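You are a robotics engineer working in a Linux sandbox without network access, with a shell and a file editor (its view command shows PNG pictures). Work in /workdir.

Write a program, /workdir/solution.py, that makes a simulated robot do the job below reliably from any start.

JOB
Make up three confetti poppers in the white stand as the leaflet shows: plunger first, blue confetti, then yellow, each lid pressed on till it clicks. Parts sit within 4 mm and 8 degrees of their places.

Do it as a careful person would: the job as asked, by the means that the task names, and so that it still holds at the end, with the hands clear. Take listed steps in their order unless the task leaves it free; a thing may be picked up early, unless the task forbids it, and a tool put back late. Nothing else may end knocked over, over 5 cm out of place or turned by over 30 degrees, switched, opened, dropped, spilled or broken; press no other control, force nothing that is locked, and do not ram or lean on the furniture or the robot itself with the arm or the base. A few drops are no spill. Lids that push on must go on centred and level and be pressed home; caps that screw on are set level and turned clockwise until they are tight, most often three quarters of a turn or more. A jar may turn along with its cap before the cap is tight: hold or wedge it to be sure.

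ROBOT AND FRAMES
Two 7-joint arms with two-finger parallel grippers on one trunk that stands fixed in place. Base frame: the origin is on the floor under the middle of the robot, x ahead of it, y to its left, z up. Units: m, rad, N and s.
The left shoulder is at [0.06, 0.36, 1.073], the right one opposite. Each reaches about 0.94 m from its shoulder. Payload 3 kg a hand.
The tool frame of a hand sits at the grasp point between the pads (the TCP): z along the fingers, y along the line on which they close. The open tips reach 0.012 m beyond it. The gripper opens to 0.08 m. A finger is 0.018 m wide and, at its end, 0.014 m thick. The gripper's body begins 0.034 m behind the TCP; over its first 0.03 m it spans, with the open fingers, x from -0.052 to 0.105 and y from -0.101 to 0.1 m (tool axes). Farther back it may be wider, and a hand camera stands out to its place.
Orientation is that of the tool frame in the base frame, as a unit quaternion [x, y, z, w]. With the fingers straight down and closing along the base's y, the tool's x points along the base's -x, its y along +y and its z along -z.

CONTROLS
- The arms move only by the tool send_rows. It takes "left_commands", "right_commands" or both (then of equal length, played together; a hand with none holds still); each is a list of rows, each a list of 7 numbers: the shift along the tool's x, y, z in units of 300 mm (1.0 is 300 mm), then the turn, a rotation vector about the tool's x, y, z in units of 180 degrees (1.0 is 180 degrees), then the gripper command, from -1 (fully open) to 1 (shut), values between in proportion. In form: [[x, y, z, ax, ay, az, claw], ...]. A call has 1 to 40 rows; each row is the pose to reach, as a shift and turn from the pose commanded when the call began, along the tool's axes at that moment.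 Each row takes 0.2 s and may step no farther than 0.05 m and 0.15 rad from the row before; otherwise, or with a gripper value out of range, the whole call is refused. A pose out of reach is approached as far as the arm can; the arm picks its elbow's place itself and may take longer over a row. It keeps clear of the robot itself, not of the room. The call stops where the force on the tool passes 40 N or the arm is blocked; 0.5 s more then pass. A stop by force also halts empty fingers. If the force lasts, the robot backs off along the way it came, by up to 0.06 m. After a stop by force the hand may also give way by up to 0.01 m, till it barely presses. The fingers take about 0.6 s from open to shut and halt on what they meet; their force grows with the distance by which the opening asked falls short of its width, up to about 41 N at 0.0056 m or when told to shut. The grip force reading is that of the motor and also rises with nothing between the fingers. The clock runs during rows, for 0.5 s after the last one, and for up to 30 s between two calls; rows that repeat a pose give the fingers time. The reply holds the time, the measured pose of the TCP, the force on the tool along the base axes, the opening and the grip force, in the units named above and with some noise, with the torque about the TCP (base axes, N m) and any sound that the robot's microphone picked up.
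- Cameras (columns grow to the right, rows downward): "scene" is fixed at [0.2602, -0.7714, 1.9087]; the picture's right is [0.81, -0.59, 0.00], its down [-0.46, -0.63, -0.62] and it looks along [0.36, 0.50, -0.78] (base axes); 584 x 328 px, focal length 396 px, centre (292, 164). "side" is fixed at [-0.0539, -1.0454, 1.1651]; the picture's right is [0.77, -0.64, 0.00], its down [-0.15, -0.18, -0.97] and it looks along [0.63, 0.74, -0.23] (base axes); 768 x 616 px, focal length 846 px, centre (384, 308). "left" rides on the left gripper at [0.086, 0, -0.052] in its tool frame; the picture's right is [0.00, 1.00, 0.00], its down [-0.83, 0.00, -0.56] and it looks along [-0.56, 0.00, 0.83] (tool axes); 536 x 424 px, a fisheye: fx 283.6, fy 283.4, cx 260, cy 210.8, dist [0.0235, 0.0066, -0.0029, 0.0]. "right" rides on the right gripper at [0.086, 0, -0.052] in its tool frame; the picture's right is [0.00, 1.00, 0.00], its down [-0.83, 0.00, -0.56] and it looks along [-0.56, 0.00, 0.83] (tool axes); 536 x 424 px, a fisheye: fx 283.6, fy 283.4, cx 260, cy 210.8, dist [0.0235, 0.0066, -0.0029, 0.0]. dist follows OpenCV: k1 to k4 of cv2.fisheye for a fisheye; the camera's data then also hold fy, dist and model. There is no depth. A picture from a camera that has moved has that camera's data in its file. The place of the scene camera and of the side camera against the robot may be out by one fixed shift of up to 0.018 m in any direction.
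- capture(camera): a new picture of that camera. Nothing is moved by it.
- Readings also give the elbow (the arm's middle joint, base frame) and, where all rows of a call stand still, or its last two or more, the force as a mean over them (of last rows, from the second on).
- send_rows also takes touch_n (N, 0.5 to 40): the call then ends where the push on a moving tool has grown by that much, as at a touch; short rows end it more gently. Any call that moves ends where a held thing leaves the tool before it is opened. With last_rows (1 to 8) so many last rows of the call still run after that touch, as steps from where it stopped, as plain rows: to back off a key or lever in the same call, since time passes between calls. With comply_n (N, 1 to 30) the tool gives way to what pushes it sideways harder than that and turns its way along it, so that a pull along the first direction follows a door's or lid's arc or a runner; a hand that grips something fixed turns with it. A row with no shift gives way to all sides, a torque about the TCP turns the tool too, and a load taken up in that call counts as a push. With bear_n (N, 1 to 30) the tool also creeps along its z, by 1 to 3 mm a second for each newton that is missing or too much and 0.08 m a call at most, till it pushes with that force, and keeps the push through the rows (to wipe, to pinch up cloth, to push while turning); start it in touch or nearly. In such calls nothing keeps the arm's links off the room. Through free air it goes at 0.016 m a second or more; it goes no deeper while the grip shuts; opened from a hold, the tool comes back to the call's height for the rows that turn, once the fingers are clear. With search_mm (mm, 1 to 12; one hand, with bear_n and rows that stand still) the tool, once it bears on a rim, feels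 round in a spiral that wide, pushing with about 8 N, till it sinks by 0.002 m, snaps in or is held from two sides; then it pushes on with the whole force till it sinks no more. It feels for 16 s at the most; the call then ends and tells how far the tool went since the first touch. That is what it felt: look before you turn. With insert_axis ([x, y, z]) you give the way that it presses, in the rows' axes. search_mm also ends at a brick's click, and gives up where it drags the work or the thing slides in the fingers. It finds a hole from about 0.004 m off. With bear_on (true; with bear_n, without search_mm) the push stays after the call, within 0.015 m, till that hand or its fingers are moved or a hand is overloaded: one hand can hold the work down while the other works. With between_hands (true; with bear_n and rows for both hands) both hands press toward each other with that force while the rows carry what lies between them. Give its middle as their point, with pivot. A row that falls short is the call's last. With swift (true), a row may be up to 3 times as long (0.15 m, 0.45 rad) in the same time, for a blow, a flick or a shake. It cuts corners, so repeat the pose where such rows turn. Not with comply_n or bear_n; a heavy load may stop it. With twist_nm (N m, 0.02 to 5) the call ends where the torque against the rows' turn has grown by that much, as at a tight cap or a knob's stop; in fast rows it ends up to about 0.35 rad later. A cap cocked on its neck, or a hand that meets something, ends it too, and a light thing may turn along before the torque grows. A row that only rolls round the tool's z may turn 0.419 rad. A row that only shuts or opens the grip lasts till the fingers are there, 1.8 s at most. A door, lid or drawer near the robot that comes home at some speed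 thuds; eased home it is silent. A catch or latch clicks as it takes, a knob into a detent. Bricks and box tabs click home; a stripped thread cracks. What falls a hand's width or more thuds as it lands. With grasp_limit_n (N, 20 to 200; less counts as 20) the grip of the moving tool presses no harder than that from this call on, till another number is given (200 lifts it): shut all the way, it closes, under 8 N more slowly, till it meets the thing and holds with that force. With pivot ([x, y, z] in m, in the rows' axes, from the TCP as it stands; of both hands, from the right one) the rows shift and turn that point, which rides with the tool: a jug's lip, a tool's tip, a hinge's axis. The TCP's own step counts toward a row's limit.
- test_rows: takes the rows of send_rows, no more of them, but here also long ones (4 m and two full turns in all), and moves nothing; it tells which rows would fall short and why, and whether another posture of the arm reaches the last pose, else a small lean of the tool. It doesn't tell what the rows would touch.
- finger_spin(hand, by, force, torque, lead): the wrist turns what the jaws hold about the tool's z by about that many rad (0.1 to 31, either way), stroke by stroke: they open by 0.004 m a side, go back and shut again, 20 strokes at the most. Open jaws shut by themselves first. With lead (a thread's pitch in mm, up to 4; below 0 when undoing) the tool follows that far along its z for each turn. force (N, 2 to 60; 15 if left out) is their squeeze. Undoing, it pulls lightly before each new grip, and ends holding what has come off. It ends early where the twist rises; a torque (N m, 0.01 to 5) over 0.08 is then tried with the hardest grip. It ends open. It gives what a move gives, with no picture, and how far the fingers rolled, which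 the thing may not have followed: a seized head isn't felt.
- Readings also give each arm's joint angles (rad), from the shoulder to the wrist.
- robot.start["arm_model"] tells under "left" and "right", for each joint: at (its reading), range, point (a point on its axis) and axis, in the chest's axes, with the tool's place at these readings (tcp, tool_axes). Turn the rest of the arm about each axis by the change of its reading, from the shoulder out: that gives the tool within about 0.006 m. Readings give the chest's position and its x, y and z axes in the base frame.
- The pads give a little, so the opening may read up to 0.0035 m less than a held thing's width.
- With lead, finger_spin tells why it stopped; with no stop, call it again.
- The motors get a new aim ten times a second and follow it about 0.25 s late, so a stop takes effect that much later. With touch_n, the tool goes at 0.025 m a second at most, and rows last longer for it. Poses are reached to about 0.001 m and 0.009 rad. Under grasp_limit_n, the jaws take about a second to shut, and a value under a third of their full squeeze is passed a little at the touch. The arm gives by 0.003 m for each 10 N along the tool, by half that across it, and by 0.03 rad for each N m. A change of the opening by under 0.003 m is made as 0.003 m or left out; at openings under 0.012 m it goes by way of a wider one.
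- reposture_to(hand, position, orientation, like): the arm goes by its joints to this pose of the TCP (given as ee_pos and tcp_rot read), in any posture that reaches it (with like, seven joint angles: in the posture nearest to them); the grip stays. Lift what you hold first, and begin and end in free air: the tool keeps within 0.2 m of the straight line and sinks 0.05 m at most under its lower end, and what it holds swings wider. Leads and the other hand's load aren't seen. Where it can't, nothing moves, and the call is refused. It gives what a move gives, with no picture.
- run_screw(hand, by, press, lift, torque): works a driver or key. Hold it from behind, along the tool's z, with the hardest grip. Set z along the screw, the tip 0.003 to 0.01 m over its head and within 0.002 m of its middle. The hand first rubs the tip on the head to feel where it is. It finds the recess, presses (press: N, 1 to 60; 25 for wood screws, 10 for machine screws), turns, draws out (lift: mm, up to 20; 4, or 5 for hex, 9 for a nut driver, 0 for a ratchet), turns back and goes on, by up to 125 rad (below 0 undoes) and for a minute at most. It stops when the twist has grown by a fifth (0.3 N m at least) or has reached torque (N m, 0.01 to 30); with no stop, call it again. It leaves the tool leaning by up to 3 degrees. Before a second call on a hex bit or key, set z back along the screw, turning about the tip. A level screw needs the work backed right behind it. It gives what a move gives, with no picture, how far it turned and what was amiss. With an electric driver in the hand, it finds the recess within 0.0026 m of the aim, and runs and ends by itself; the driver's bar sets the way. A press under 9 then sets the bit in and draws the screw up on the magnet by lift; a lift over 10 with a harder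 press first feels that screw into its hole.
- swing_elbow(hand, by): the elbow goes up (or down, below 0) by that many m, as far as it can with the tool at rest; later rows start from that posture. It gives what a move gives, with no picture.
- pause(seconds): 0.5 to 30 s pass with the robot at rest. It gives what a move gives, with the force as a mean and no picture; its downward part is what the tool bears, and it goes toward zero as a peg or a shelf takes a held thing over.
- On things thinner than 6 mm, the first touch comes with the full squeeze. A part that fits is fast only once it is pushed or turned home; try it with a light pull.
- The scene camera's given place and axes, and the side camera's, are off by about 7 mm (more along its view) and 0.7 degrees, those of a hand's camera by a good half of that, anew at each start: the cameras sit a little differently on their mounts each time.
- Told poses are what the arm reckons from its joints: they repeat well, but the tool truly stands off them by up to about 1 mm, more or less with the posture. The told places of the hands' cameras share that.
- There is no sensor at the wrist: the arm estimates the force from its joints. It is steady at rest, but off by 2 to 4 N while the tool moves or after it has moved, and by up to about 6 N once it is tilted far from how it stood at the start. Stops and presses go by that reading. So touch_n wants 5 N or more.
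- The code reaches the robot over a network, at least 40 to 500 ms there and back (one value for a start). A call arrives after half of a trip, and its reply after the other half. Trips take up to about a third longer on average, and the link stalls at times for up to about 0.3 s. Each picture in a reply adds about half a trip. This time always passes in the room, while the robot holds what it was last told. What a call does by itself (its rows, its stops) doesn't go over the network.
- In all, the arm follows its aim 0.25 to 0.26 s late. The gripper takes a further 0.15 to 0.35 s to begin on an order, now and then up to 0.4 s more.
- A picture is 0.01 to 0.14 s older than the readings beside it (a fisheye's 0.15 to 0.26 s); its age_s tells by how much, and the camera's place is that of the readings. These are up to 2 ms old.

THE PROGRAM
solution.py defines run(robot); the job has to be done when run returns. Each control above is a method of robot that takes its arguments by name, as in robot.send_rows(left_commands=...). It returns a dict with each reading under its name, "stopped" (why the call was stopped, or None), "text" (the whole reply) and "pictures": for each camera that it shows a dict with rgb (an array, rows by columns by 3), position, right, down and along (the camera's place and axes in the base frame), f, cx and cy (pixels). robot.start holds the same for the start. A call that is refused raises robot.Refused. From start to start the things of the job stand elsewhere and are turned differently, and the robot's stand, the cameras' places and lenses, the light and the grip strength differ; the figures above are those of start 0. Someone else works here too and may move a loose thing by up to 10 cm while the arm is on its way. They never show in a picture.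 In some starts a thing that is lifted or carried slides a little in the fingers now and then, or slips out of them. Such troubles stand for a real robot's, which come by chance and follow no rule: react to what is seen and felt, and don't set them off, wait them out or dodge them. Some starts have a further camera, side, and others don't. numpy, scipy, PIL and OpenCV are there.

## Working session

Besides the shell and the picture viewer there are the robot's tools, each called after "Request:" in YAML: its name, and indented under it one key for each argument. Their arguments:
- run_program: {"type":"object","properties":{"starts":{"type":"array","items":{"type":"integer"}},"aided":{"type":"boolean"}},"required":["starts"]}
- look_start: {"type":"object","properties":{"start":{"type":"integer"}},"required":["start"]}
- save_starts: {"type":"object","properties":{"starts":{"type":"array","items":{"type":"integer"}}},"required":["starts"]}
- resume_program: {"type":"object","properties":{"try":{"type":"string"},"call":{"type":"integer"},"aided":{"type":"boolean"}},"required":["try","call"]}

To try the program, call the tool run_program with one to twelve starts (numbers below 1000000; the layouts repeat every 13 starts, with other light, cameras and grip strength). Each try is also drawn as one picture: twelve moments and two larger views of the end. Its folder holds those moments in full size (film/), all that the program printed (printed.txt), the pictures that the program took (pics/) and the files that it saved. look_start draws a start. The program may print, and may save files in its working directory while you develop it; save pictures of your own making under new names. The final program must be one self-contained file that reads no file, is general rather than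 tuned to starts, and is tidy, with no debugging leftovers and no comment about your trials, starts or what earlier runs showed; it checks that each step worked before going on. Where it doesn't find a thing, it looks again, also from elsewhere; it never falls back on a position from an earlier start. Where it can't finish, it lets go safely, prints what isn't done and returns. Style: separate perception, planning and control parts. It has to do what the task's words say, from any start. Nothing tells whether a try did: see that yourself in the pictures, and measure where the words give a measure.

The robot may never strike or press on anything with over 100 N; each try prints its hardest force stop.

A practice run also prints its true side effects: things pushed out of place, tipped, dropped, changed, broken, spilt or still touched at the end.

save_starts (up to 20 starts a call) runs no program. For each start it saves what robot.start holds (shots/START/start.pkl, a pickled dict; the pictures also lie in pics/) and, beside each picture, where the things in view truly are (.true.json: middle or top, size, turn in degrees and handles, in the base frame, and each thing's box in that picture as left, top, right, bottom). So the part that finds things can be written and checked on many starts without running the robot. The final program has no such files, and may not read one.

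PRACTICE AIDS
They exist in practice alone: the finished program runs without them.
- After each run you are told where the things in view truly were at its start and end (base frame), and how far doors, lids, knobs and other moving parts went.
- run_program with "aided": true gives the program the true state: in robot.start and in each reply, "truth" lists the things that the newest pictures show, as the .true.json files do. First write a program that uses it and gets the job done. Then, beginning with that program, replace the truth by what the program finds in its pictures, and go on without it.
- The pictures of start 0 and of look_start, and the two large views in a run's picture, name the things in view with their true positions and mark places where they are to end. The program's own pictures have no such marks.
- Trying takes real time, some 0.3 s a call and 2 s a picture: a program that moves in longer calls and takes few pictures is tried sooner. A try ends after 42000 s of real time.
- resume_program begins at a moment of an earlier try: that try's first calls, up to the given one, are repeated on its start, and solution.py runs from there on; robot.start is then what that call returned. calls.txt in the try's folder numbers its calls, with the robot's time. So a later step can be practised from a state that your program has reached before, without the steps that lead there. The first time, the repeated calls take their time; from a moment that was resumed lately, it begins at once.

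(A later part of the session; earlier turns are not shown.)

```bash
cd /workdir && cat src/70_job.py
```

```text
# ---------------------------------------------------------------- the job: looking round

# Camera places over the board (x, y, height) with the hand's azimuth and pitch in degrees.
SURVEY = {"left": [((-0.07, 0.16, 0.28), -90, 0), ((-0.17, 0.05, 0.29), 175, 0), ((-0.17, 0.42, 0.27), 180, 0),
                   ((-0.04, 0.58, 0.27), 90, 5), ((0.07, 0.46, 0.28), 5, 25), ((0.07, 0.25, 0.28), -10, 25),
                   ((0.02, 0.02, 0.29), -25, 30)],
          "right": [((-0.17, -0.28, 0.28), 180, 0), ((-0.06, -0.42, 0.28), -90, 5), ((0.04, -0.33, 0.28), 5, 25),
                    ((0.0, -0.10, 0.29), 25, 30)]}
SURVEY_SHIFTS = [(0.0, 0.0, 0.0), (-0.03, -0.07, 0.02), (-0.02, 0.07, -0.02)]
STAND_VIEWS = [(-30, 45), (-90, 15), (-150, -25), (180, 0), (120, -25), (90, 10)]
MOUTH_VIEWS = [(-35, 20), (-70, 15), (0, 25), (-90, 10), (-55, 35), (-20, 40), (-120, 0)]
WALL_VIEWS = [(180, -20), (150, -20), (165, -15), (135, -20), (-150, -20), (120, -30)]
PRESENT = {TUBE: 0.22, PLUNGER: 0.33, BLUE: 0.38, YELLOW: 0.38, LID: 0.38, STAND: 0.2}


class Lookout:
    """Moves the hand cameras about and keeps the scene up to date."""

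    def __init__(self, robot, arms):
        self.arms = arms
        board = find_board([View(robot.start["pictures"][arm.name], arm.mount, arm.pose, arm.opening) for arm in arms])
        self.scene = Scene(board, Body(STAND, board.pose))
        self.rounds = itertools.cycle(SURVEY_SHIFTS)

    def park(self, but=None):
        for arm in self.arms:
            home = Pose([0.42, 0.45 * arm.model.side, 1.08], hand_axes(np.pi, 0.0))
            if arm is not but and np.linalg.norm(arm.pose.p - home.p) > 0.02 and not arm.go(home, self.scene.traffic()):
                raise StepFailed(f"the {arm.name} arm has no clear way back")

    def tour(self, arm, poses):
        """Yields a picture from each of the poses that the arm can get to."""
        self.park(but=arm)
        arm.set_opening(FULL_OPENING)
        for pose in poses:
            if arm.go(pose, self.scene.traffic()):
                yield arm.look()

    def survey(self, arm, shift):
        board = self.scene.board.pose
        return list(self.tour(arm, [viewpoint(board.apply(eye) + shift, *angles) for eye, *angles in SURVEY[arm.name]]))

    def circle_stand(self, arm):
        side = arm.model.side
        top = self.scene.stand.pose.apply([0.0, 0.05 * side, STAND_HEIGHT])
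        return list(self.tour(arm, [view_of(top, 0.2, side * azimuth, pitch) for azimuth, pitch in STAND_VIEWS]))

    def get_bearings(self):
        """Finds the board and the stand, calibrates both cameras on them, and finds the loose parts."""
        scene, (left, right), shift = self.scene, self.arms, next(self.rounds)
        views = {left: self.survey(left, shift)}
        board = settle(scene.board, views[left])
        stand = scene.stand = find_stand(views[left], board)
        views[left] += self.circle_stand(left)
        views[right] = self.circle_stand(right) + self.survey(right, shift)
        align({body: level_prior(body) for body in (board, stand)}, views[left], (), (8, 8, 6, 5, 4, 3, 2, 2, 1.5), left.mount)
        copies = [Body(body.shape, body.pose) for body in (board, stand)]
        for spread, reaches in ((2e-5, (14, 12, 10, 8, 6, 5, 4, 3)), (1e-3, (3, 2, 2, 1.5))):
            align({body: Prior(body.pose, spread, 2 * spread) for body in copies}, views[right], (), reaches, right.mount)
        for arm in self.arms:
            arm.mount.white = white_of(stand, views[arm])
        if min(edge_support(body, views[arm]) for body in (board, stand) for arm in self.arms) < 1.5 * PRESENT[STAND]:
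            raise StepFailed("the stand or the board can't be made out")
        log('bearings', [f'{edge_support(b, views[a]):.2f}' for a in self.arms for b in (board, stand)], stand.pose.p * 1e3)
        self.search(views[left] + views[right])

    def search(self, views):
        """Looks in the views for the parts that aren't accounted for: on the bench, then on top of the stand."""
        scene = self.scene
        x, y, _ = scene.board.pose.local(scene.stand.pose.p)
        for shape in (BLUE, YELLOW, LID, PLUNGER, TUBE):
            for area, above in ((SEARCH_AREA, 0.0), (((x - 0.07, x + 0.07), (y - 0.16, y + 0.16)), 0.15)):
                if scene.missing(shape):
                    found = find_parts(shape, scene.missing(shape), views, scene.board, scene.bodies()[1:], area, above)
                    scene.loose += found
                    log('  found', shape.name, [fmt(scene.board.pose.local(b.pose.p) * 1e3) + f'{np.degrees(np.arccos(b.pose.axis[2])):.0f}' for b in found])

    def look_again(self):
        """A new survey, from other places than the last: follows the stand and the parts to where they are now."""
        scene, shift = self.scene, next(self.rounds)
        views = [view for arm in self.arms for view in self.survey(arm, shift)]
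        near = witnesses(scene.stand.at(STAND_HEIGHT), views)
        scene.stand, support = refit_level(scene.stand, near, scene.blockers(scene.stand))
        log('  stand', support, scene.stand.pose.p * 1e3)
        if support < 1.5 * PRESENT[STAND]:
            scene.stand = find_stand(views, scene.board)
        fits = [refit(part, witnesses(part.pose.p, views), scene.blockers(part)) for part in scene.loose]
        log('  again', [f'{p.shape.name[:2]}{s*100:.0f}' for p, s in fits])
        scene.loose = [part for part, support in fits if support > SEARCHES[part.shape][3] + 0.1]
        self.search(views)

    def hole_views(self, arm, shape, hole):
        """Yields up to three close views of a tube: into its mouth for a coloured part, else through its wall."""
        height, distance, angles = (TUBE_RIM, 0.15, MOUTH_VIEWS) if shape in TINTS else (TUBE_FOOT, 0.2, WALL_VIEWS)
        point, count = self.scene.seat(hole, height).p, 0
        for arm in sorted(self.arms, key=lambda other: other is not arm):
            poses = (view_of(point, distance, arm.model.side * azimuth, pitch) for azimuth, pitch in angles)
            for count, view in zip(range(1, 4), self.tour(arm, poses)):
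                yield view
            if count:
                return

    def inspect(self, arm, shape, hole):
        """Looks for a part at the hole; notes it as fitted if it sits in its place, as loose if it is perched above."""
        scene, views, seated = self.scene, [], False
        scene.poppers[hole].append(shape)
        try:
            for view in self.hole_views(arm, shape, hole):
                views.append(view)
                seated = is_seated(Body(shape, scene.seat(hole, SEATS[shape])), views, scene.blockers())
                if seated:
                    return True
        finally:
            if not seated:
                scene.poppers[hole].pop()
        if views and shape is not TUBE:
            scene.loose += find_perched(shape, scene.seat(hole, TUBE_RIM).p, views, scene.blockers())
        return False


# ---------------------------------------------------------------- the job: handling

ATTEMPTS = 5


class Job:
    def __init__(self, robot):
        self.arms = [Arm(robot, name) for name in SIDES]
        self.lookout = Lookout(robot, self.arms)
        self.scene = self.lookout.scene
        self.clicked = set()
        self.hold = None
        self.upset = False
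        self.vain_searches = dict.fromkeys(ASSEMBLY, 0)

    def take(self, part, transfer):
        """Comes down on a part, correcting by two close looks, grips it and lifts it clear."""
        arm, pick, scene = transfer.arm, transfer.pick, self.scene
        self.lookout.park(but=arm)
        arm.set_opening(FULL_OPENING)
        arm.travel(pick.posture, scene.traffic())
        held, views = Body(part.shape, transfer.grip.hold.inverse()), []
        for above in (0.03, 0.0):
            views.append(arm.look())
            seen = sight_part(part, views, scene.board, scene.blockers(part))
            latest = edge_support(seen, views[-1:], scene.blockers(part))
            log('  seen', latest, (seen.pose.p - part.pose.p) * 1e3, np.degrees(angle_between(seen.pose.axis, part.pose.axis)))
            if latest < PRESENT[part.shape]:
                raise StepFailed("it is no longer where it was seen")
            if above:
                arm.set_opening(pick.opening)
            arm.approach(aimed(pick.tool, held, seen.pose).shifted(above * UP))
        arm.grasp(held, transfer.grip.width)
        self.hold = Hold(held, arm.pose)
        scene.loose.remove(part)
        arm.withdraw(scene.skyline())

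    def watch_load(self, arm):
        """A new view, in which the held part is found anew; a second view has to bear out that it has slid."""
        view = arm.look()
        load, support, slid = self.hold.fit([view])
        if slid or support < PRESENT[load.shape]:
            arm.slide(arm.pose.shifted(0.01 * UP))
            first, view = view, arm.look()
            load, support, slid = self.hold.fit([first, view])
        log('  load', 'SLID' if slid else '', support, (load.pose.p - self.hold.load.pose.p) * 1e3, np.degrees(to_rotvec(least_turn(self.hold.load.pose.axis, load.pose.axis))))
        if support < PRESENT[load.shape]:
            raise StepFailed("it can't be made out between the fingers")
        if slid:
            self.hold.load = load
        arm.load = load
        return view

    def set_down(self, arm, stance):
        """Lowers the held part till it bears, and lets go."""
        scene, goal = self.scene, stance.part.pose
        arm.withdraw(scene.skyline())
        arm.travel(stance.posture, scene.traffic())
        load = arm.load = self.hold.fit([arm.look()])[0]
        arm.approach(aimed(stance.tool, load, goal.shifted(0.008 * UP)))
        arm.feel(aimed(stance.tool, load, goal.shifted(-0.002 * UP)), 0.005)
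        log('  set down', ((arm.pose @ load.pose).p - goal.p) * 1e3, arm.force)
        arm.release()
        scene.loose.append(Body(load.shape, goal))
        self.upset = rested(scene.loose[-1], scene.board) is None
        arm.withdraw(scene.skyline())

    def sight_mouth(self, arm, hole):
        """Where the held part is to be let go, from a view that shows both it and the opening that it goes into."""
        view, scene, shape = self.watch_load(arm), self.scene, arm.load.shape
        held = Body(shape, arm.pose @ arm.load.pose).opaque()
        stand, support = refit_level(scene.stand, [view], held + scene.blockers(scene.stand))
        tube = Body(TUBE, Scene(scene.board, stand).seat(hole))
        mouths = [tube.at(MOUTHS[shape])]
        log('    stand', support, (tube.pose.p - scene.seat(hole).p) * 1e3)
        if shape is not TUBE:
            tube, tube_support = refit(tube, [view], held + scene.blockers(), 0.001, 0.01)
            support = max(support, tube_support)
            mouths.append(tube.at(MOUTHS[shape]))
            log('    tube', tube_support, (tube.at(MOUTHS[shape]) - scene.seat(hole, MOUTHS[shape]).p) * 1e3)
        if support < PRESENT[STAND]:
            raise StepFailed("the stand is no longer where it was seen")
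        goal = scene.seat(hole, RELEASES[shape])
        return goal.shifted(np.mean(mouths, 0) - scene.seat(hole, MOUTHS[shape]).p)

    def enter(self, arm, stance, hole):
        """Brings the held part into its opening; where it meets the edge instead, tries beside that spot."""
        shape = arm.load.shape
        depth = MOUTHS[shape] + shape.top - RELEASES[shape]
        arm.travel(stance.posture, self.scene.traffic())
        for above in (0.012, 0.003):
            goal = self.sight_mouth(arm, hole)
            arm.approach(aimed(stance.tool, arm.load, goal.shifted((depth + above) * UP)))
        for peck in PECKS:
            goal = self.sight_mouth(arm, hole)
            tool = aimed(stance.tool, arm.load, beside(shape, goal, arm.pose.apply(CAMERA_IN_TOOL), peck))
            arm.feel(tool.shifted((depth + 0.002) * UP), 0.01)
            arm.feel(tool.shifted(-0.002 * UP) if shape is TUBE else tool, 0.005)
            short = arm.pose.p[2] - tool.p[2]
            log('  peck', peck, (arm.pose.p - tool.p) * 1e3, depth * 1e3)
            if short < 0.6 * depth:
                return tool
            arm.slide(arm.pose.shifted((depth + 0.003 - short) * UP), 0.02)
        raise StepFailed("it doesn't go in")

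    def insert(self, arm, stance, hole):
        shape, clicks = arm.load.shape, arm.clicks
        tool = self.enter(arm, stance, hole)
        if shape is LID and (arm.clicks > clicks or arm.press(9.0, tool.p[2] - 0.003)):
            self.clicked.add(hole)
        arm.release()
        arm.withdraw(self.scene.skyline() + Body(TUBE, self.scene.seat(hole, LID.top)).solids())
        if not self.lookout.inspect(arm, shape, hole):
            self.clicked.discard(hole)
            raise StepFailed("it doesn't sit in its place")

    def press_lid(self, hole):
        """Presses a lid home at its middle with the closed fingertips."""
        scene = self.scene
        top = scene.seat(hole, SEATS[LID] + LID.top).p
        for arm, (azimuth, pitch) in itertools.product(self.arms[::-1], ((35, 20), (70, 20), (20, 30), (50, 35))):
            axes = hand_axes(np.radians(-arm.model.side * azimuth), np.radians(pitch))
            tool = Pose(top - axes @ FINGERTIP_EDGE, axes)
            self.lookout.park(but=arm)
            if arm.go(tool.shifted(0.03 * UP), scene.traffic()):
                arm.set_opening(0.0)
                arm.feel(tool.shifted(0.003 * UP))
                clicked = arm.press(32.0, tool.p[2] - 0.008)
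                arm.withdraw(scene.skyline())
                if not clicked:
                    raise StepFailed("it didn't click")
                return self.clicked.add(hole)
        raise StepFailed("it is out of reach")

    def transfer(self, shape, hole):
        """One transfer: a part goes into its place, or to where it can be gripped better."""
        scene = self.scene
        parts = [part for part in scene.loose if part.shape is shape]
        parts = [part for part in parts if scene.is_on_stand(part)] or parts
        if not parts:
            self.vain_searches[shape] += 1
            raise StepFailed("none is to be seen")
        part, transfer, fitting = plan_step(self.arms, scene, parts, hole)
        log('==', shape.name, hole, desc(transfer), fitting)
        if transfer is None:
            raise StepFailed("none lies where it can be gripped")
        arm, stance = transfer.arm, transfer.pick
        try:
            self.take(part, transfer)
            stance = transfer.place
            if fitting:
                self.insert(arm, stance, hole)
            else:
                self.set_down(arm, stance)
        except StepFailed as trouble:
            log('  TROUBLE', trouble)
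            scene.setbacks.append(stance.tool)
            if arm.load:
                self.set_down(arm, transfer.pick)
            raise

    def clear_hands(self):
        for arm in self.arms:
            arm.let_go()
            arm.withdraw(self.scene.skyline())

    def recover(self):
        """Gets the hands clear and finds out where everything is now; a lost part may have fallen into its tube."""
        scene = self.scene
        self.clear_hands()
        self.lookout.look_again()
        for hole in range(len(HOLE_ROW)):
            shape = scene.due(hole)
            if shape and scene.missing(shape):
                self.lookout.inspect(self.arms[shape in TINTS], shape, hole)
        self.upset = False

    def fit(self, shape, hole):
        """Gets a part of that shape into its place at the hole, with a few attempts."""
        scene = self.scene
        for _ in range(ATTEMPTS):
            try:
                if self.upset:
                    self.recover()
                if scene.due(hole) is shape and self.vain_searches[shape] <= len(SURVEY_SHIFTS):
                    self.transfer(shape, hole)
                if LID in scene.poppers[hole] and hole not in self.clicked:
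                    self.press_lid(hole)
            except StepFailed as trouble:
                print(f"{shape.name} for popper {hole + 1}: {trouble}; looking again")
                log('  FAILED', trouble)
                self.upset = True

    def attempt(self, step):
        """Whether a step worked, with a few attempts."""
        for _ in range(ATTEMPTS):
            try:
                step()
                return True
            except StepFailed as trouble:
                print(f"Trouble: {trouble}")
                log('  FAILED', trouble)
        return False

    def work(self):
        if self.attempt(self.lookout.get_bearings):
            for shape in ASSEMBLY:
                for hole in 2 * ((2, 1, 0) if shape in TINTS else (0, 1, 2)):
                    self.fit(shape, hole)

    def finish(self):
        """Lets go, parks the hands and tells what has been done."""
        if not (self.attempt(self.clear_hands) and self.attempt(self.lookout.park)):
            print("Not done: the hands could not be parked.")
        for hole, popper in enumerate(self.scene.poppers):
            if len(popper) < len(ASSEMBLY):
                print(f"Not done: popper {hole + 1} lacks its " + ", ".join(shape.name for shape in ASSEMBLY[len(popper):]))
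            elif hole not in self.clicked:
                print(f"Not done: the lid of popper {hole + 1} has not clicked.")
            else:
                print(f"Popper {hole + 1} is made up and its lid has clicked.")
        log('END', [len(p) for p in self.scene.poppers], self.clicked)


def run(robot):
    job = Job(robot)
    try:
        job.work()
    finally:
        job.finish()
```

```bash
cd /workdir && cat src/00_head.py src/10_geometry.py src/20_models.py
```

```text
"""Makes up three confetti poppers in the white stand: tubes, plungers, blue, yellow, lids.

The file has these parts: geometry, models of the kit and the robot, perception, planning, control, the job.
Everything is located with the hand cameras, by fitting the known shapes to the edges in their pictures.
"""
import copy
import heapq
import itertools

import cv2
import numpy as np
from scipy import ndimage
from scipy.linalg import block_diag
from scipy.spatial.transform import Rotation

# ---------------------------------------------------------------- geometry

UP = np.array([0.0, 0.0, 1.0])


def unit(v):
    v = np.asarray(v, float)
    return v / (np.linalg.norm(v, axis=-1, keepdims=True) + 1e-12)


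def turn(angle, axis):
    """Rotation matrices about the coordinate axis 0, 1 or 2."""
    angle = np.asarray(angle, float)
    i, j = (axis + 1) % 3, (axis + 2) % 3
    rot = np.zeros(angle.shape + (3, 3))
    rot[..., axis, axis] = 1.0
    rot[..., i, i] = rot[..., j, j] = np.cos(angle)
    rot[..., j, i] = np.sin(angle)
    rot[..., i, j] = -rot[..., j, i]
    return rot


def from_rotvec(vector):
    return cv2.Rodrigues(np.asarray(vector, float))[0]


def to_rotvec(rot):
    return Rotation.from_matrix(rot).as_rotvec()


def angle_between(a, b):
    return float(np.arccos(np.clip(unit(a) @ unit(b), -1.0, 1.0)))


def heading(azimuth):
    return np.array([np.cos(azimuth), np.sin(azimuth), 0.0])


def frame_along(axis):
    """A rotation whose z is the axis and whose x is level."""
    z = unit(axis)
    x = np.array([-z[1], z[0], 0.0]) if abs(z[2]) < 0.9999 else np.array([z[2], 0.0, -z[0]])
    x = unit(x)
    return np.array([x, np.cross(z, x), z]).T


class Pose:
    """A rigid transform: position p and rotation matrix R."""

    def __init__(self, p=(0.0, 0.0, 0.0), R=None):
        self.p = np.array(p, float)
        self.R = np.eye(3) if R is None else np.array(R, float)

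    def __matmul__(self, other):
        return Pose(self.apply(other.p), self.R @ other.R)

    @property
    def axis(self):
        return self.R[:, 2]

    def apply(self, points):
        return np.asarray(points, float) @ self.R.T + self.p

    def local(self, points):
        return (np.asarray(points, float) - self.p) @ self.R

    def inverse(self):
        return Pose(-self.p @ self.R, self.R.T)

    def shifted(self, by):
        return Pose(self.p + by, self.R)

    def nudged(self, step):
        """Moved by a shift and a rotation vector, both in its own axes."""
        return self @ Pose(step[:3], from_rotvec(step[3:]))


class Solid:
    """A box, or with round=True a cylinder about its z, given by its half sizes."""

    def __init__(self, pose, half, round=False):
        self.pose, self.half, self.round = pose, np.array(half, float), round
        self.radius = float(np.linalg.norm(self.half[1:] if round else self.half))

    def moved(self, pose):
        return Solid(pose @ self.pose, self.half, self.round)

    def distance(self, points):
        """Signed distance of the points from the surface."""
        q = self.pose.local(points)
        if self.round:
            q = np.stack([np.hypot(q[..., 0], q[..., 1]), q[..., 2]], -1)
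        d = np.abs(q) - (self.half[1:] if self.round else self.half)
        return np.linalg.norm(np.maximum(d, 0.0), axis=-1) + np.minimum(d.max(-1), 0.0)

    def hides(self, eye, points, inset=0.0003):
        """Whether the solid, less an inset, lies between the eye and each point."""
        origin = self.pose.local(eye)
        ray = self.pose.local(points) - origin
        ray[np.abs(ray) < 1e-12] = 1e-12
        half = self.half - inset
        a, b = (-half - origin) / ray, (half - origin) / ray
        enter, leave = np.minimum(a, b).max(-1), np.maximum(a, b).min(-1)
        if self.round:
            flat = (ray[..., :2] ** 2).sum(-1)
            middle = -(ray[..., :2] @ origin[:2]) / flat
            square = middle ** 2 - (origin[:2] @ origin[:2] - half[0] ** 2) / flat
            span = np.sqrt(np.maximum(square, 0.0))
            enter, leave = np.maximum(enter, middle - span), np.minimum(leave, middle + span)
        return np.maximum(enter, 0.0) < np.minimum(leave, 1.0)


def box(x, y, z):
    """A box from its three ranges."""
    ranges = np.array([x, y, z], float)
    return Solid(Pose(ranges.mean(1)), np.abs(np.diff(ranges)[:, 0]) / 2)


def cylinder(radius, z):
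    return Solid(Pose([0.0, 0.0, np.mean(z)]), [radius, radius, abs(z[1] - z[0]) / 2], round=True)


def line_outline(start, end, count):
    """Points along a line, each with its tangent: an array of count x 2 x 3."""
    start, end = np.array(start, float), np.array(end, float)
    share = (np.arange(count)[:, None] + 1.0) / (count + 1)
    return np.stack([start + share * (end - start), np.tile(unit(end - start), (count, 1))], 1)


def circle_outline(centre, radius, count):
    angle = (np.arange(count) + 0.5) * 2 * np.pi / count
    out = np.stack([np.cos(angle), np.sin(angle), 0 * angle], 1)
    return np.stack([centre + radius * out, out[:, [1, 0, 2]] * [-1, 1, 0]], 1)


def flank_outline(eye, radius, z, count):
    """The two sides of a cylinder about the z axis, as the eye sees them."""
    away = np.hypot(eye[0], eye[1])
    if away < 1.05 * radius:
        return np.zeros((0, 2, 3))
    sides = np.arctan2(eye[1], eye[0]) + np.arccos(radius / away) * np.array([-1, 1])
    return np.concatenate([line_outline(radius * heading(a) + z[0] * UP, radius * heading(a) + z[1] * UP, count)
                           for a in sides])


def rectangle_outline(x, y, z, spacing):
    corners = np.array([[x[0], y[0], z], [x[1], y[0], z], [x[1], y[1], z], [x[0], y[1], z]])
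    return np.concatenate([line_outline(a, b, max(4, int(np.linalg.norm(b - a) / spacing)))
                           for a, b in zip(corners, np.roll(corners, -1, 0))])
# ---------------------------------------------------------------- models of the kit and the robot

class RoundShape:
    """A part that is round about its z, which points up once it is fitted. The origin is its middle.

    Sections are (radius, from, to). Those that are seen stop short of bevels; rings are further edges (radius, z).
    """

    def __init__(self, name, sections, seen, clear=(), rings=()):
        self.name = name
        self.solids = [cylinder(r, ends) for r, *ends in sections]
        self.opaque = [cylinder(r, ends) for r, *ends in seen]
        self.radius = max(section[0] for section in sections)
        self.top = max(section[2] for section in sections)
        self.sections = sections
        self.flanks = list(seen) + list(clear)
        rings = [(r, z) for r, *ends in self.flanks for z in ends] + list(rings)
        self.rings = np.concatenate([circle_outline(z * UP, r, int(20 + 800 * r)) for r, z in rings])

    def outline(self, eye):
        return np.concatenate([self.rings] + [flank_outline(eye, r, (a, b), int(2 + 250 * (b - a)))
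                                              for r, a, b in self.flanks])


class FlatShape:
    """A fixture of blocks whose top faces and drilled holes give its outline."""

    def __init__(self, name, blocks, holes, hidden=()):
        self.name = name
        self.solids = self.opaque = [box(*block) for block in list(blocks) + list(hidden)]
        self.edges = np.concatenate([rectangle_outline(x, y, z[1], 0.01) for x, y, z in blocks]
                                    + [circle_outline(centre, r, int(8 + 1900 * r)) for centre, r in holes])

    def outline(self, eye):
        return self.edges


HOLE_ROW = (-0.085, 0.0, 0.085)
BOARD_THICKNESS = 0.009
STAND_HEIGHT = 0.082
NOZZLE_FOOT, TUBE_FOOT, TUBE_FLOOR = -0.0415, -0.0285, -0.0225
TUBE_BORE, DISC_THICKNESS = 0.021, 0.008

BOARD = FlatShape("board",
                  [((-0.16, 0.16), (-0.43, 0.43), (-BOARD_THICKNESS, 0.0)),
                   ((-0.075, -0.045), (0.175, 0.395), (0.0, 0.040)),
                   ((0.068, 0.122), (0.165, 0.405), (0.0, 0.016))],
                  [((-0.06, 0.285 + y, 0.040), 0.0033) for y in HOLE_ROW]
                  + [((0.095, 0.285 + y, 0.016), 0.0085) for y in HOLE_ROW])
STAND = FlatShape("stand",
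                  [((-0.032, 0.032), (-0.135, 0.135), (0.070, STAND_HEIGHT)),
                   ((-0.05, 0.05), (-0.135, 0.135), (0.0, 0.012))],
                  [((0.0, y, STAND_HEIGHT), 0.0085) for y in HOLE_ROW],
                  [((-0.032, 0.032), (side * 0.123, side * 0.135), (0.0, 0.075)) for side in (-1, 1)])
TUBE = RoundShape("tube", [(0.008, NOZZLE_FOOT, TUBE_FOOT), (0.0235, TUBE_FOOT, 0.0415)], [(0.008, -0.0408, TUBE_FOOT)],
                  clear=[(0.0234, TUBE_FOOT, 0.0415)], rings=[(TUBE_BORE, 0.0413), (0.0235, TUBE_FLOOR), (0.0032, TUBE_FOOT)])
PLUNGER = RoundShape("plunger", [(0.02, 0.032, 0.04), (0.003, -0.04, 0.032)],
                     [(0.0199, 0.032, 0.0398), (0.003, -0.0395, 0.032)])
STEM = RoundShape("plunger's stem", [(0.003, -0.04, 0.0)], [(0.003, -0.0395, 0.0)])
BLUE = RoundShape("blue confetti", [(0.019, -0.013, 0.013)], [(0.0187, -0.0126, 0.012)])
YELLOW = RoundShape("yellow confetti", [(0.019, -0.013, 0.013)], [(0.0187, -0.0126, 0.012)])
LID = RoundShape("lid", [(0.027, -0.006, 0.006)], [(0.0269, -0.006, 0.005)])

# The tilts at which the parts rest on level ground.
PLUNGER_LEAN = np.arctan2(2 * PLUNGER.top - DISC_THICKNESS, PLUNGER.radius - 0.003)
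RESTING_TILTS = {TUBE: (0.0, np.pi / 2, np.pi), PLUNGER: (PLUNGER_LEAN, np.pi), BLUE: (0.0, np.pi / 2),
                 YELLOW: (0.0, np.pi / 2), LID: (0.0, np.pi)}

BENCH = box((-0.20, 0.50), (-0.45, 0.75), (-0.06, -BOARD_THICKNESS))
KEEP_OUT = [box((0.0, 0.15), (-0.425, 0.17), (0.0, 0.32)).moved(Pose([0.186, 0.0, -0.009], turn(0.47, 1))),  # leaflet
            box((0.174, 0.60), (-1.30, -0.468), (-0.75, 1.10)),  # shelves
            box((-0.75, -0.22), (0.70, 1.30), (-0.75, 0.33))]  # chair


class Body:
    """A shape at a pose in the base frame."""

    def __init__(self, shape, pose):
        self.shape, self.pose = shape, pose

    def solids(self):
        return [solid.moved(self.pose) for solid in self.shape.solids]

    def opaque(self):
        return [solid.moved(self.pose) for solid in self.shape.opaque]

    def at(self, height):
        """The point of its axis at that height over its origin."""
        return self.pose.p + height * self.pose.axis

    def lowest(self):
        """The height of a round body's lowest point."""
        slant = np.hypot(*self.pose.axis[:2])
        return min(self.at(z)[2] - radius * slant for radius, *ends in self.shape.sections for z in ends)


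PAD_CENTRE, PAD_HALF = 0.003, 0.009
FINGERTIP_EDGE = np.array([-0.008, 0.0, 0.012])
HAND_BODY = [box((-0.022, 0.022), (-0.102, 0.102), (-0.050, -0.034)),
             box((-0.030, 0.030), (-0.102, 0.102), (-0.110, -0.050)),
             box((-0.052, -0.028), (-0.017, 0.017), (-0.083, -0.044))]
HAND_FITTINGS = [box((0.075, 0.116), (-0.018, 0.018), (-0.085, -0.044)),  # camera
                 box((0.030, 0.080), (-0.008, 0.008), (-0.100, -0.068)),  # its stalk
                 box((-0.030, 0.030), (-0.090, 0.090), (-0.155, -0.110))]  # cable and grip


def finger_solids(opening):
    """The fingers in the tool frame, from the tips to the roots."""
    steps = [(PAD_HALF, (0.0, 0.0145), (-0.006, 0.012)), (0.010, (0.007, 0.021), (-0.017, -0.006)),
             (0.0105, (0.010, 0.026), (-0.034, -0.017))]
    return [box((-x, x), side * (opening / 2 + np.array(y)), z) for x, y, z in steps for side in (-1, 1)]


SIDES = {"left": 1, "right": -1}
JOINT_RANGE = np.array([[-2.862, 2.862], [-1.727, 1.727], [-2.862, 2.862], [0.5, 3.036],
                        [-2.862, 2.862], [-0.575, 3.124], [-3.647, 2.076]])
UPPER_ARM, FOREARM = np.array([0.0825, 0.0, 0.316]), np.array([-0.0825, 0.0, 0.384])
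WRIST_TO_TOOL = np.array([-0.088, 0.0, 0.207])


class ArmModel:
    """Kinematics of one arm. The left one is the mirror image of the right."""

    def __init__(self, name, start):
        self.side = SIDES[name]
        self.shoulder = np.array(start["chest position"]) + start["arm_model"][name]["point"][0]

    def forward(self, q):
        """Tool position, tool rotation, elbow and wrist for joint angles (... x 7)."""
        q, m = np.asarray(q, float), -self.side
        rot = turn(m * q[..., 0], 2) @ turn(q[..., 1], 1) @ turn(m * q[..., 2], 2)
        elbow = self.shoulder + rot @ UPPER_ARM
        rot = rot @ turn(q[..., 3], 1)
        wrist = elbow + rot @ FOREARM
        rot = rot @ turn(m * q[..., 4], 2) @ turn(q[..., 5], 1)
        return wrist + rot @ WRIST_TO_TOOL, rot @ turn(m * q[..., 6], 2), elbow, wrist

    def tool(self, q):
        return Pose(*self.forward(q)[:2])

    def postures(self, pose, step=0.02):
        """All postures that reach the pose, found in closed form for each angle of the last joint."""
        m = -self.side
        q7 = np.arange(*JOINT_RANGE[6], step)
        flange = pose.R @ turn(-m * q7, 2)
        span = pose.p - flange @ WRIST_TO_TOOL - self.shoulder
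        upper, fore = np.linalg.norm(UPPER_ARM), np.linalg.norm(FOREARM)
        bend = ((span ** 2).sum(1) - upper ** 2 - fore ** 2) / (2 * upper * fore)
        q4 = np.arccos(np.clip(bend, -1, 1)) + angle_between(UPPER_ARM, FOREARM)
        in_forearm = turn(-q4, 1) @ UPPER_ARM + FOREARM
        in_flange = np.einsum("nji,nj->ni", flange, span)
        ratio = in_forearm[:, 2] / np.hypot(in_flange[:, 0], in_flange[:, 2])
        keep = (np.abs(bend) < 1) & (np.abs(ratio) < 1)
        q7, q4, flange, in_forearm, in_flange, ratio = (a[keep] for a in (q7, q4, flange, in_forearm, in_flange, ratio))
        found = []
        for branch in (1, -1):
            q6 = np.arctan2(-in_flange[:, 0], in_flange[:, 2]) + branch * np.arccos(ratio)
            across = np.einsum("nij,nj->ni", turn(q6, 1), in_flange) * np.sign(in_forearm[:, :1])
            q5 = -np.arctan2(across[:, 1], across[:, 0])
            rot = flange @ turn(-q6, 1) @ turn(-q5, 2) @ turn(-q4, 1)
            for s in (1, -1):
                q1, q3 = np.arctan2(s * rot[:, 1, 2], s * rot[:, 0, 2]), np.arctan2(s * rot[:, 2, 1], -s * rot[:, 2, 0])
                q2 = s * np.arccos(np.clip(rot[:, 2, 2], -1, 1))
                found.append(np.stack([m * q1, q2, m * q3, q4, m * q5, (q6 + 2) % (2 * np.pi) - 2, q7], 1))
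        q = np.concatenate(found)
        return q[((q > JOINT_RANGE[:, 0]) & (q < JOINT_RANGE[:, 1])).all(1)]
```

```bash
cd /workdir && cat src/30_vision.py src/32_fixtures.py src/34_parts.py
```

```text
# ---------------------------------------------------------------- perception: pictures and edge fitting

class Mount:
    """How a hand camera truly sits, as a correction to its told place, and the tint that it gives to white."""

    def __init__(self):
        self.pose = Pose()
        self.white = np.zeros(2)


def sample(image, uv):
    """Image values at subpixel positions (... x 2)."""
    flat = np.asarray(uv, np.float32).reshape(-1, 2)
    width = 1024
    padded = np.resize(flat, (-(-max(len(flat), 1) // width), width, 2))
    values = cv2.remap(image, padded, None, cv2.INTER_LINEAR, borderMode=cv2.BORDER_REPLICATE)
    return values.reshape((-1,) + image.shape[2:])[:len(flat)].reshape(uv.shape[:-1] + image.shape[2:])


class View:
    """A picture of a hand's fisheye camera, with the tool pose and opening that it was taken at."""

    def __init__(self, picture, mount, tool, opening):
        axes = np.array([picture["right"], picture["down"], picture["along"]], float).T
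        self.told = Pose(picture["position"], Rotation.from_matrix(axes).as_matrix())
        self.mount, self.tool, self.opening = mount, tool, opening
        self.focal = np.array([picture["f"], picture["fy"]])
        self.centre = np.array([picture["cx"], picture["cy"]])
        self.lens = np.append(np.array(picture["dist"], float)[::-1], 1.0)
        self.rgb = picture["rgb"].astype(np.float32)
        self.size = np.array(self.rgb.shape[1::-1])
        self.hand = [solid.moved(tool) for solid in finger_solids(opening) + HAND_BODY]
        self.cache = {}

    @property
    def pose(self):
        return self.told @ self.mount.pose

    def in_tool_frame(self):
        """The same picture for things that are posed in the frame of the tool."""
        view = copy.copy(self)
        view.told, view.tool = self.tool.inverse() @ self.told, Pose()
        view.hand = finger_solids(self.opening) + HAND_BODY
        return view

    def project(self, points):
        c = self.pose.local(points)
        off_axis = np.hypot(c[..., 0], c[..., 1]) + 1e-12
        angle = np.minimum(np.arctan2(off_axis, c[..., 2]), 1.5)
        return c[..., :2] * (angle * np.polyval(self.lens, angle ** 2) / off_axis)[..., None] * self.focal + self.centre

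    def rays(self, uv):
        flat = (uv - self.centre) / self.focal
        bent = angle = np.linalg.norm(flat, axis=-1, keepdims=True) + 1e-12
        for _ in range(6):
            angle = bent / np.polyval(self.lens, angle ** 2)
        return np.concatenate([flat / bent * np.sin(angle), np.cos(angle)], -1) @ self.pose.R.T

    def framed(self, uv):
        return ((uv > 5) & (uv < self.size - 6)).all(-1) & (np.linalg.norm(uv - self.centre, axis=-1) < 295)

    def sees(self, points, blockers=()):
        """Which points are in the picture and hidden by neither the hand nor the blockers."""
        seen = self.framed(self.project(points))
        eye = self.pose.p
        for solids, inset in ((self.hand, -0.001), (blockers, 0.0002)):
            for solid in solids:
                seen[seen] = ~solid.hides(eye, points[seen], inset)
        return seen

    def edge_field(self):
        """Per pixel a vector at twice the angle of the edge's normal, of length 1 at a clear edge."""
        if "edges" not in self.cache:
            log = np.log(cv2.GaussianBlur(self.rgb, (0, 0), 0.8) + 25.0)
            gx, gy = cv2.Sobel(log, -1, 1, 0, scale=0.125), cv2.Sobel(log, -1, 0, 1, scale=0.125)
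            xx, yy, xy = (cv2.GaussianBlur(t.sum(2), (0, 0), 0.8) for t in (gx * gx, gy * gy, gx * gy))
            grain = 4.0 * np.percentile(xx + yy, 25) + 5e-5
            self.cache["edges"] = np.dstack([xx - yy, 2 * xy]) / (xx + yy + grain)[..., None]
        return self.cache["edges"]

    def nearest_edges(self, uv, normals, reach):
        """For each point the offset along its normal to the likeliest edge, and a weight for that edge."""
        steps = np.arange(-np.ceil(reach) - 1.5, np.ceil(reach) + 1.6, 0.5)
        line = uv[:, None] + steps[:, None] * normals[:, None]
        along = (normals[:, ::-1] * [-1, 1])[:, None]
        profile = np.mean([sample(self.rgb, line + k * along) for k in (-1.3, 0.0, 1.3)], 0)
        slope = np.linalg.norm(profile[:, 4:] - profile[:, :-4], axis=2)
        before, here, after, steps = slope[:, :-2], slope[:, 1:-1], slope[:, 2:], steps[3:-3]
        contrast = here / (profile.mean((1, 2))[:, None] + 25.0)
        merit = np.sqrt(contrast) * ((here >= before) & (here >= after)) * np.exp(-(steps / reach) ** 2)
        best = np.arange(len(uv)), merit.argmax(1)
        curve = np.minimum(before[best] - 2 * here[best] + after[best], -1e-6)
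        offset = steps[best[1]] + np.clip(0.25 * (before[best] - after[best]) / curve, -0.25, 0.25)
        return offset, np.clip(contrast[best] / 0.08 - 0.25, 0.0, 1.0) * (merit[best] > 0)


def visible_outline(body, view, blockers):
    """The points of a body's outline that the view shows, and the outline's normals in the picture."""
    outline = body.shape.outline(body.pose.local(view.pose.p))
    points, tangents = body.pose.apply(outline[:, 0]), outline[:, 1] @ body.pose.R.T
    seen = view.sees(points, body.opaque() + list(blockers))
    points, tangents = points[seen], tangents[seen]
    along = unit(view.project(points + 1e-4 * tangents) - view.project(points))
    return points, along[:, ::-1] * [-1, 1]


def edge_support(body, views, blockers=(), shifts=None):
    """How well edges in the views bear out the body's outline, from 0 to 1; for each shift if any are given."""
    moves = np.zeros((1, 3)) if shifts is None else shifts
    total, count = np.zeros(len(moves)), 20
    for view in views:
        points, normals = visible_outline(body, view, blockers)
        doubled = np.stack([normals[:, 0] ** 2 - normals[:, 1] ** 2, 2 * normals[:, 0] * normals[:, 1]], 1)
        if len(points):
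            total += (sample(view.edge_field(), view.project(points + moves[:, None])) * doubled).sum((1, 2))
            count += len(points)
    return float(total[0] / count) if shifts is None else total / count


class Prior:
    """Where something is expected, with the spreads of its shift and turn along the given axes."""

    def __init__(self, pose, shift, twist, axes=np.eye(3)):
        self.pose = pose
        self.weight = np.zeros((6, 6))
        for k, spread in ((0, shift), (3, twist)):
            self.weight[k:k + 3, k:k + 3] = axes @ np.diag(np.ones(3) / np.square(spread)) @ axes.T

    def pull(self, pose):
        return np.append(self.pose.p - pose.p, to_rotvec(self.pose.R @ pose.R.T))


def align(priors, views, blockers=(), reaches=(4, 3, 2, 1.5), mount=None):
    """Moves the bodies (the keys of priors) till their outlines lie on edges; also corrects the mount if given."""
    bodies = list(priors)
    if mount is not None:
        priors = {**priors, mount: Prior(Pose(), 0.006, 0.01)}
    for reach in reaches:
        slopes, offsets, weights = [], [], []
        for (k, body), view in itertools.product(enumerate(bodies), views):
            others = [solid for other in bodies if other is not body for solid in other.opaque()]
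            points, normals = visible_outline(body, view, others + list(blockers))
            if len(points) < 3:
                continue
            uv, camera = view.project(points), view.pose
            offset, weight = view.nearest_edges(uv, normals, reach)
            gain = ((view.project(points + 1e-5 * np.eye(3)[:, None]) - uv) * normals).sum(2).T / 1e-5
            slope = np.zeros((len(points), 6 * len(priors)))
            slope[:, 6 * k:6 * k + 6] = np.hstack([gain, np.cross(points - body.pose.p, gain)])
            if mount is not None:
                slope[:, -6:] = -np.hstack([gain @ view.told.R, np.cross(points - camera.p, gain) @ view.told.R])
            slopes.append(slope)
            offsets.append(offset)
            weights.append(weight)
        if not slopes:
            return
        slope, offset, weight = np.concatenate(slopes), np.concatenate(offsets), np.concatenate(weights)
        stiffness = block_diag(*[prior.weight for prior in priors.values()])
        pull = stiffness @ np.concatenate([prior.pull(thing.pose) for thing, prior in priors.items()])
        step = np.zeros(slope.shape[1])
        for scale in (1.0, 0.6, 0.4, 0.3, 0.3):
            w = weight / (1 + ((offset - slope @ step) / (scale * reach)) ** 2)
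            step = np.linalg.solve(slope.T @ (slope * w[:, None]) + stiffness, slope.T @ (w * offset) + pull)
        for thing, move in zip(priors, step.reshape(-1, 6)):
            thing.pose = Pose(thing.pose.p + move[:3], from_rotvec(move[3:]) @ thing.pose.R)


def level_prior(body, shift=0.02, height=0.01):
    """For something that stands level, with its place and heading free."""
    yaw = np.arctan2(body.pose.R[1, 0], body.pose.R[0, 0])
    return Prior(Pose(body.pose.p, turn(yaw, 2)), [shift, shift, height], [2e-4, 2e-4, 0.2])


def shift_grid(reach, step, axes=np.eye(3)[:2]):
    """Shifts on a square grid along the axes."""
    ticks = np.arange(-round(reach / step), round(reach / step) + 1) * step
    return np.array(list(itertools.product(ticks, repeat=len(axes)))) @ np.asarray(axes)
# ---------------------------------------------------------------- perception: board and stand

WORK_HEIGHT = 0.75


def top_down(views, measure, x, y, height):
    """A per-pixel measure, averaged over the views, on a level grid; NaN where no view sees it."""
    grid = np.stack(np.meshgrid(x, y, [height], indexing="ij"), -1)[:, :, 0]
    total, count = np.zeros(grid.shape[:2]), np.zeros(grid.shape[:2])
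    for view in views:
        seen = view.sees(grid.reshape(-1, 3)).reshape(count.shape)
        total += seen * sample(measure(view), view.project(grid))
        count += seen
    return np.where(count > 0, total / np.maximum(count, 1), np.nan)


def search_plane(shape, pattern, views, measure, centre, height, reach, yaws):
    """The level pose about a centre at which the measure looks most like pattern(local points)."""
    cell = 0.005
    half = np.max([np.abs(solid.pose.p) + solid.half for solid in shape.solids], 0)[:2] + 0.06
    x, y = (centre[k] + np.arange(-half[k] - reach[k], half[k] + reach[k], cell) for k in (0, 1))
    field = top_down(views, measure, x, y, height)
    field = np.nan_to_num(field - np.nanmean(field)).astype(np.float32)
    local = np.stack(np.meshgrid(*(np.arange(-h, h, cell) for h in half), [0.0], indexing="ij"), -1)[:, :, 0]
    best = (-np.inf, None)
    for yaw in yaws:
        match = cv2.matchTemplate(field, pattern(local @ turn(yaw, 2)).astype(np.float32), cv2.TM_CCORR)
        i, j = np.unravel_index(match.argmax(), match.shape)
        if match[i, j] > best[0]:
            best = (match[i, j], Pose([x[i] + half[0], y[j] + half[1], centre[2]], turn(yaw, 2)))
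    return Body(shape, best[1])


def tint(view):
    """Per pixel, how much bluer than red and how much greener than purple it is, whatever its brightness."""
    red, green, blue = np.moveaxis(np.log(cv2.GaussianBlur(view.rgb, (0, 0), 0.7) + 8.0), -1, 0)
    return np.dstack([blue - red, green - (red + blue) / 2])


def coolness(view):
    """High on the blue-grey mat, low on wood."""
    return np.clip(tint(view)[..., 0], -0.4, 0.15)


def paleness(view):
    """High on white things: the level of the darkest colour channel."""
    return np.log(cv2.GaussianBlur(view.rgb, (0, 0), 0.7).min(2) + 10.0)


def inner_against_rim(points, half, rim):
    """+ within a rectangle, - in a band round it, summing to nothing."""
    outside = (np.abs(points[..., :2]) - half).max(-1)
    inner, band = (outside < 0) & (outside > -rim), (outside > 0) & (outside < rim)
    return inner / inner.sum() - band / band.sum()


def settle(body, views, blockers=()):
    """Refines a rough level pose by its edges."""
    for reach, step in ((0.018, 0.003), (0.003, 0.0015)):
        shifts = shift_grid(reach, step)
        body.pose = body.pose.shifted(shifts[edge_support(body, views, blockers, shifts).argmax()])
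    align({body: level_prior(body)}, views, blockers, (8, 6, 4, 3, 2))
    return body


def find_board(views):
    board = search_plane(BOARD, lambda points: inner_against_rim(points, (0.16, 0.43), 0.035), views, coolness,
                         (0.75, 0.0, WORK_HEIGHT), WORK_HEIGHT, (0.12, 0.3), np.radians(np.arange(-12, 13, 2)))
    return settle(board, views)


def find_stand(views, board):
    stand = search_plane(STAND, lambda points: inner_against_rim(points, (0.032, 0.135), 0.03), views, paleness,
                         board.pose.p, board.pose.p[2] + STAND_HEIGHT, (0.15, 0.2), np.radians(np.arange(-30, 31, 3)))
    return settle(stand, views)


def white_of(stand, views):
    """The tint of the stand's top."""
    points = stand.pose.apply([(x, y, STAND_HEIGHT + 0.001) for x in (-0.02, 0.02) for y in np.linspace(-0.12, 0.12, 9)])
    return np.median(np.concatenate([sample(tint(view), view.project(points))[view.sees(points)] for view in views]), 0)
# ---------------------------------------------------------------- perception: loose parts

TINTS = {BLUE: (0.95, -0.01), YELLOW: (-1.08, 0.38), LID: (-0.24, -0.39)}
SEARCH_AREA = ((-0.21, 0.24), (-0.47, 0.72))
CELL = 0.004


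def likeness(view, shape):
    """Per pixel, from 0 to 1, how much it looks like the shape: its tint, or white in a patch of the right size."""
    if shape not in view.cache:
        off = np.linalg.norm((tint(view) - view.mount.white - TINTS.get(shape, 0.0)) * [1.0, 1.5], axis=2)
        like = np.clip((0.4 - off) / 0.1 if shape in TINTS else (0.22 - off) / 0.08, 0.0, 1.0)
        if shape not in TINTS:
            pale = paleness(view)
            window, contrast = (61, 0.14) if shape is PLUNGER else (27, 0.10)
            around = cv2.medianBlur((pale * 45).astype(np.uint8), window) / 45.0
            like = np.clip((pale - around - 0.04) / contrast, 0.0, like)
        if shape is TUBE:
            like = cv2.morphologyEx(like, cv2.MORPH_CLOSE, np.ones((9, 9), np.uint8))
        view.cache[shape] = like.astype(np.float32)
    return view.cache[shape]


def consensus(points, shape, views, blockers):
    """For each point, how far the views that see it agree that it has the shape's colour."""
    values = np.zeros((len(views), len(points)), np.float32)
    for value, view in zip(values, views):
        uv = view.project(points)
        value[:] = sample(likeness(view, shape), uv) * view.framed(uv)
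    likely = np.flatnonzero(values.sum(0) > 0.9)
    seen = np.array([view.sees(points[likely], blockers) for view in views])
    agreed = np.zeros(len(points), np.float32)
    agreed[likely] = (values[:, likely] * seen).sum(0) / np.maximum(seen.sum(0), 2.5)
    return agreed


class Volume:
    """The consensus on a colour over a grid in the board's frame."""

    def __init__(self, shape, views, board, fixtures, area, top):
        ticks = [np.arange(a, b, CELL) for a, b in (*area, (-0.006, top))]
        grid = board.pose.apply(np.stack(np.meshgrid(*ticks, indexing="ij"), -1))
        self.points, self.frame = grid.reshape(-1, 3), Pose(grid[0, 0, 0], board.pose.R)
        self.flat = consensus(self.points, shape, views, fixtures)
        self.values = self.flat.reshape(grid.shape[:3])
        self.erase(fixtures + [solid.moved(board.pose) for solid in KEEP_OUT], 0.002)

    def erase(self, solids, margin):
        for solid in solids:
            filled = np.flatnonzero(self.flat)
            self.flat[filled[solid.distance(self.points[filled]) < margin]] = 0.0

    def streaks(self, points):
        """How much the consensus at each point stands out from that around it."""
        ridges = np.maximum(self.values - ndimage.uniform_filter(self.values, 5), 0.0)
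        return ndimage.map_coordinates(ridges, np.moveaxis(self.frame.local(points) / CELL, -1, 0), order=1)

    def peaks(self, size, count):
        """The middles of the densest blobs of about that size."""
        smooth = ndimage.gaussian_filter(self.values ** 2, size / CELL, mode="constant")
        tops = np.flatnonzero((smooth == ndimage.maximum_filter(smooth, 5)) & (smooth > 0.02))
        return self.points[tops[np.argsort(-smooth.ravel()[tops])[:count]]]


def directions(tilts, spacing):
    """Unit vectors at these tilts from the vertical, all round; in degrees."""
    rings = [(np.radians(tilt), max(1, round(360 * np.sin(np.radians(tilt)) / spacing))) for tilt in tilts]
    return np.array([np.sin(tilt) * heading(2 * np.pi * k / count) + np.cos(tilt) * UP
                     for tilt, count in rings for k in range(count)])


def free_prior(body, shift=0.01, twist=0.2):
    """For a round part, whose turn about its own axis can't be seen."""
    return Prior(body.pose, shift, [twist, twist, 1e-3], body.pose.R)


def best_fit(candidates, views, blockers, shifts, keep=2):
    """The candidate body that, shifted and aligned, the edges bear out best, with that support."""
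    ranked = []
    for body in candidates:
        support = edge_support(body, views, blockers, shifts)
        ranked.append((support.max(), Body(body.shape, body.pose.shifted(shifts[support.argmax()]))))
    fits = []
    for _, body in sorted(ranked, key=lambda item: -item[0])[:keep]:
        align({body: free_prior(body)}, views, blockers, (5, 4, 3, 2, 2))
        fits.append((edge_support(body, views, blockers), body))
    return max(fits, key=lambda item: item[0])


def coloured_guesses(shape, volume, seed):
    return [Body(shape, Pose(seed, frame_along(axis))) for axis in directions((0, 22, 90), 30)]


def plunger_guesses(shape, volume, seed):
    """Plungers with the disc near the seed and the stem along a streak of white that leads away from it."""
    axes = directions(range(0, 181, 6), 6)
    centres = seed + shift_grid(0.012, 0.006, np.eye(3))
    stem = volume.streaks(centres[:, None, None] - axes[:, None] * np.linspace(0.022, 0.064, 7)[:, None])
    merit = np.sqrt(stem).mean(2)
    guesses = []
    while len(guesses) < 12 and merit.max() > 0.3:
        i, j = np.unravel_index(merit.argmax(), merit.shape)
        merit[:, axes @ axes[j] > 0.975] = 0.0
        guesses += [Body(shape, Pose(centres[i] - back * axes[j], frame_along(axes[j]))) for back in (0.024, 0.036, 0.048)]
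    return guesses


def tube_guesses(shape, volume, seed):
    """Tubes with the white nozzle at the seed."""
    return [Body(shape, Pose(seed + (0.036 - 0.007 * axis[2]) * axis, frame_along(axis)))
            for axis in directions((0, 90), 8)]


# For each shape: its guesses, the size of its seeds, how high they may lie, and the least support that counts.
SEARCHES = {PLUNGER: (plunger_guesses, 0.006, 0.085, 0.40), TUBE: (tube_guesses, 0.003, 0.035, 0.29),
            BLUE: (coloured_guesses, 0.011, 0.035, 0.42), YELLOW: (coloured_guesses, 0.011, 0.035, 0.42),
            LID: (coloured_guesses, 0.014, 0.025, 0.42)}


def witnesses(point, views):
    """The views that show a point from close by, of the camera that has most of them."""
    near = [view for view in views if np.linalg.norm(view.pose.p - point) < 0.5 and view.sees(point[None])[0]]
    return max(([view for view in near if view.mount is other.mount] for other in near), key=len, default=[])


def overlap(a, b):
    """How deep the axis of one round body lies in another body."""
    points = np.array([a.at(height) for height in np.linspace(-a.shape.top, a.shape.top, 9)])
    return -min(solid.distance(points).min() for solid in b.solids())


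def find_parts(shape, count, views, board, others, area=SEARCH_AREA, above=0.0):
    """Up to count parts of the shape that lie in the area (board frame), apart from the bodies known already."""
    guesses, size, top, least = SEARCHES[shape]
    blockers = [solid for body in [board] + others for solid in body.opaque()]
    volume = Volume(shape, views, board, blockers, area, top + above)
    volume.erase([solid for body in others for solid in body.solids()], 0.004)
    shifts = shift_grid(0.005, 0.0025, np.eye(3))
    fits = []
    for seed in volume.peaks(size, 10 + 4 * count):
        sure = [body for support, body in fits if support > least + 0.12]
        if len(sure) >= count or any(solid.distance(seed) < 0.006 for body in sure for solid in body.solids()):
            continue
        near, candidates = witnesses(seed, views), guesses(shape, volume, seed)
        if len(near) >= 2 and candidates:
            support, body = best_fit(candidates, near, blockers, shifts)
            lowest = board.pose.local(body.at(-body.shape.top * np.sign(body.pose.axis[2])))[2]
            if support > least and lowest > -BOARD_THICKNESS - 0.004 and all(overlap(body, b) < 0.002 for b in others):
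                fits = sorted(fits + [(support, body)], key=lambda fit: -fit[0])
                fits = [fit for k, fit in enumerate(fits) if all(overlap(fit[1], other) < 0.002 for _, other in fits[:k])]
    return [body for _, body in fits[:count]]
```

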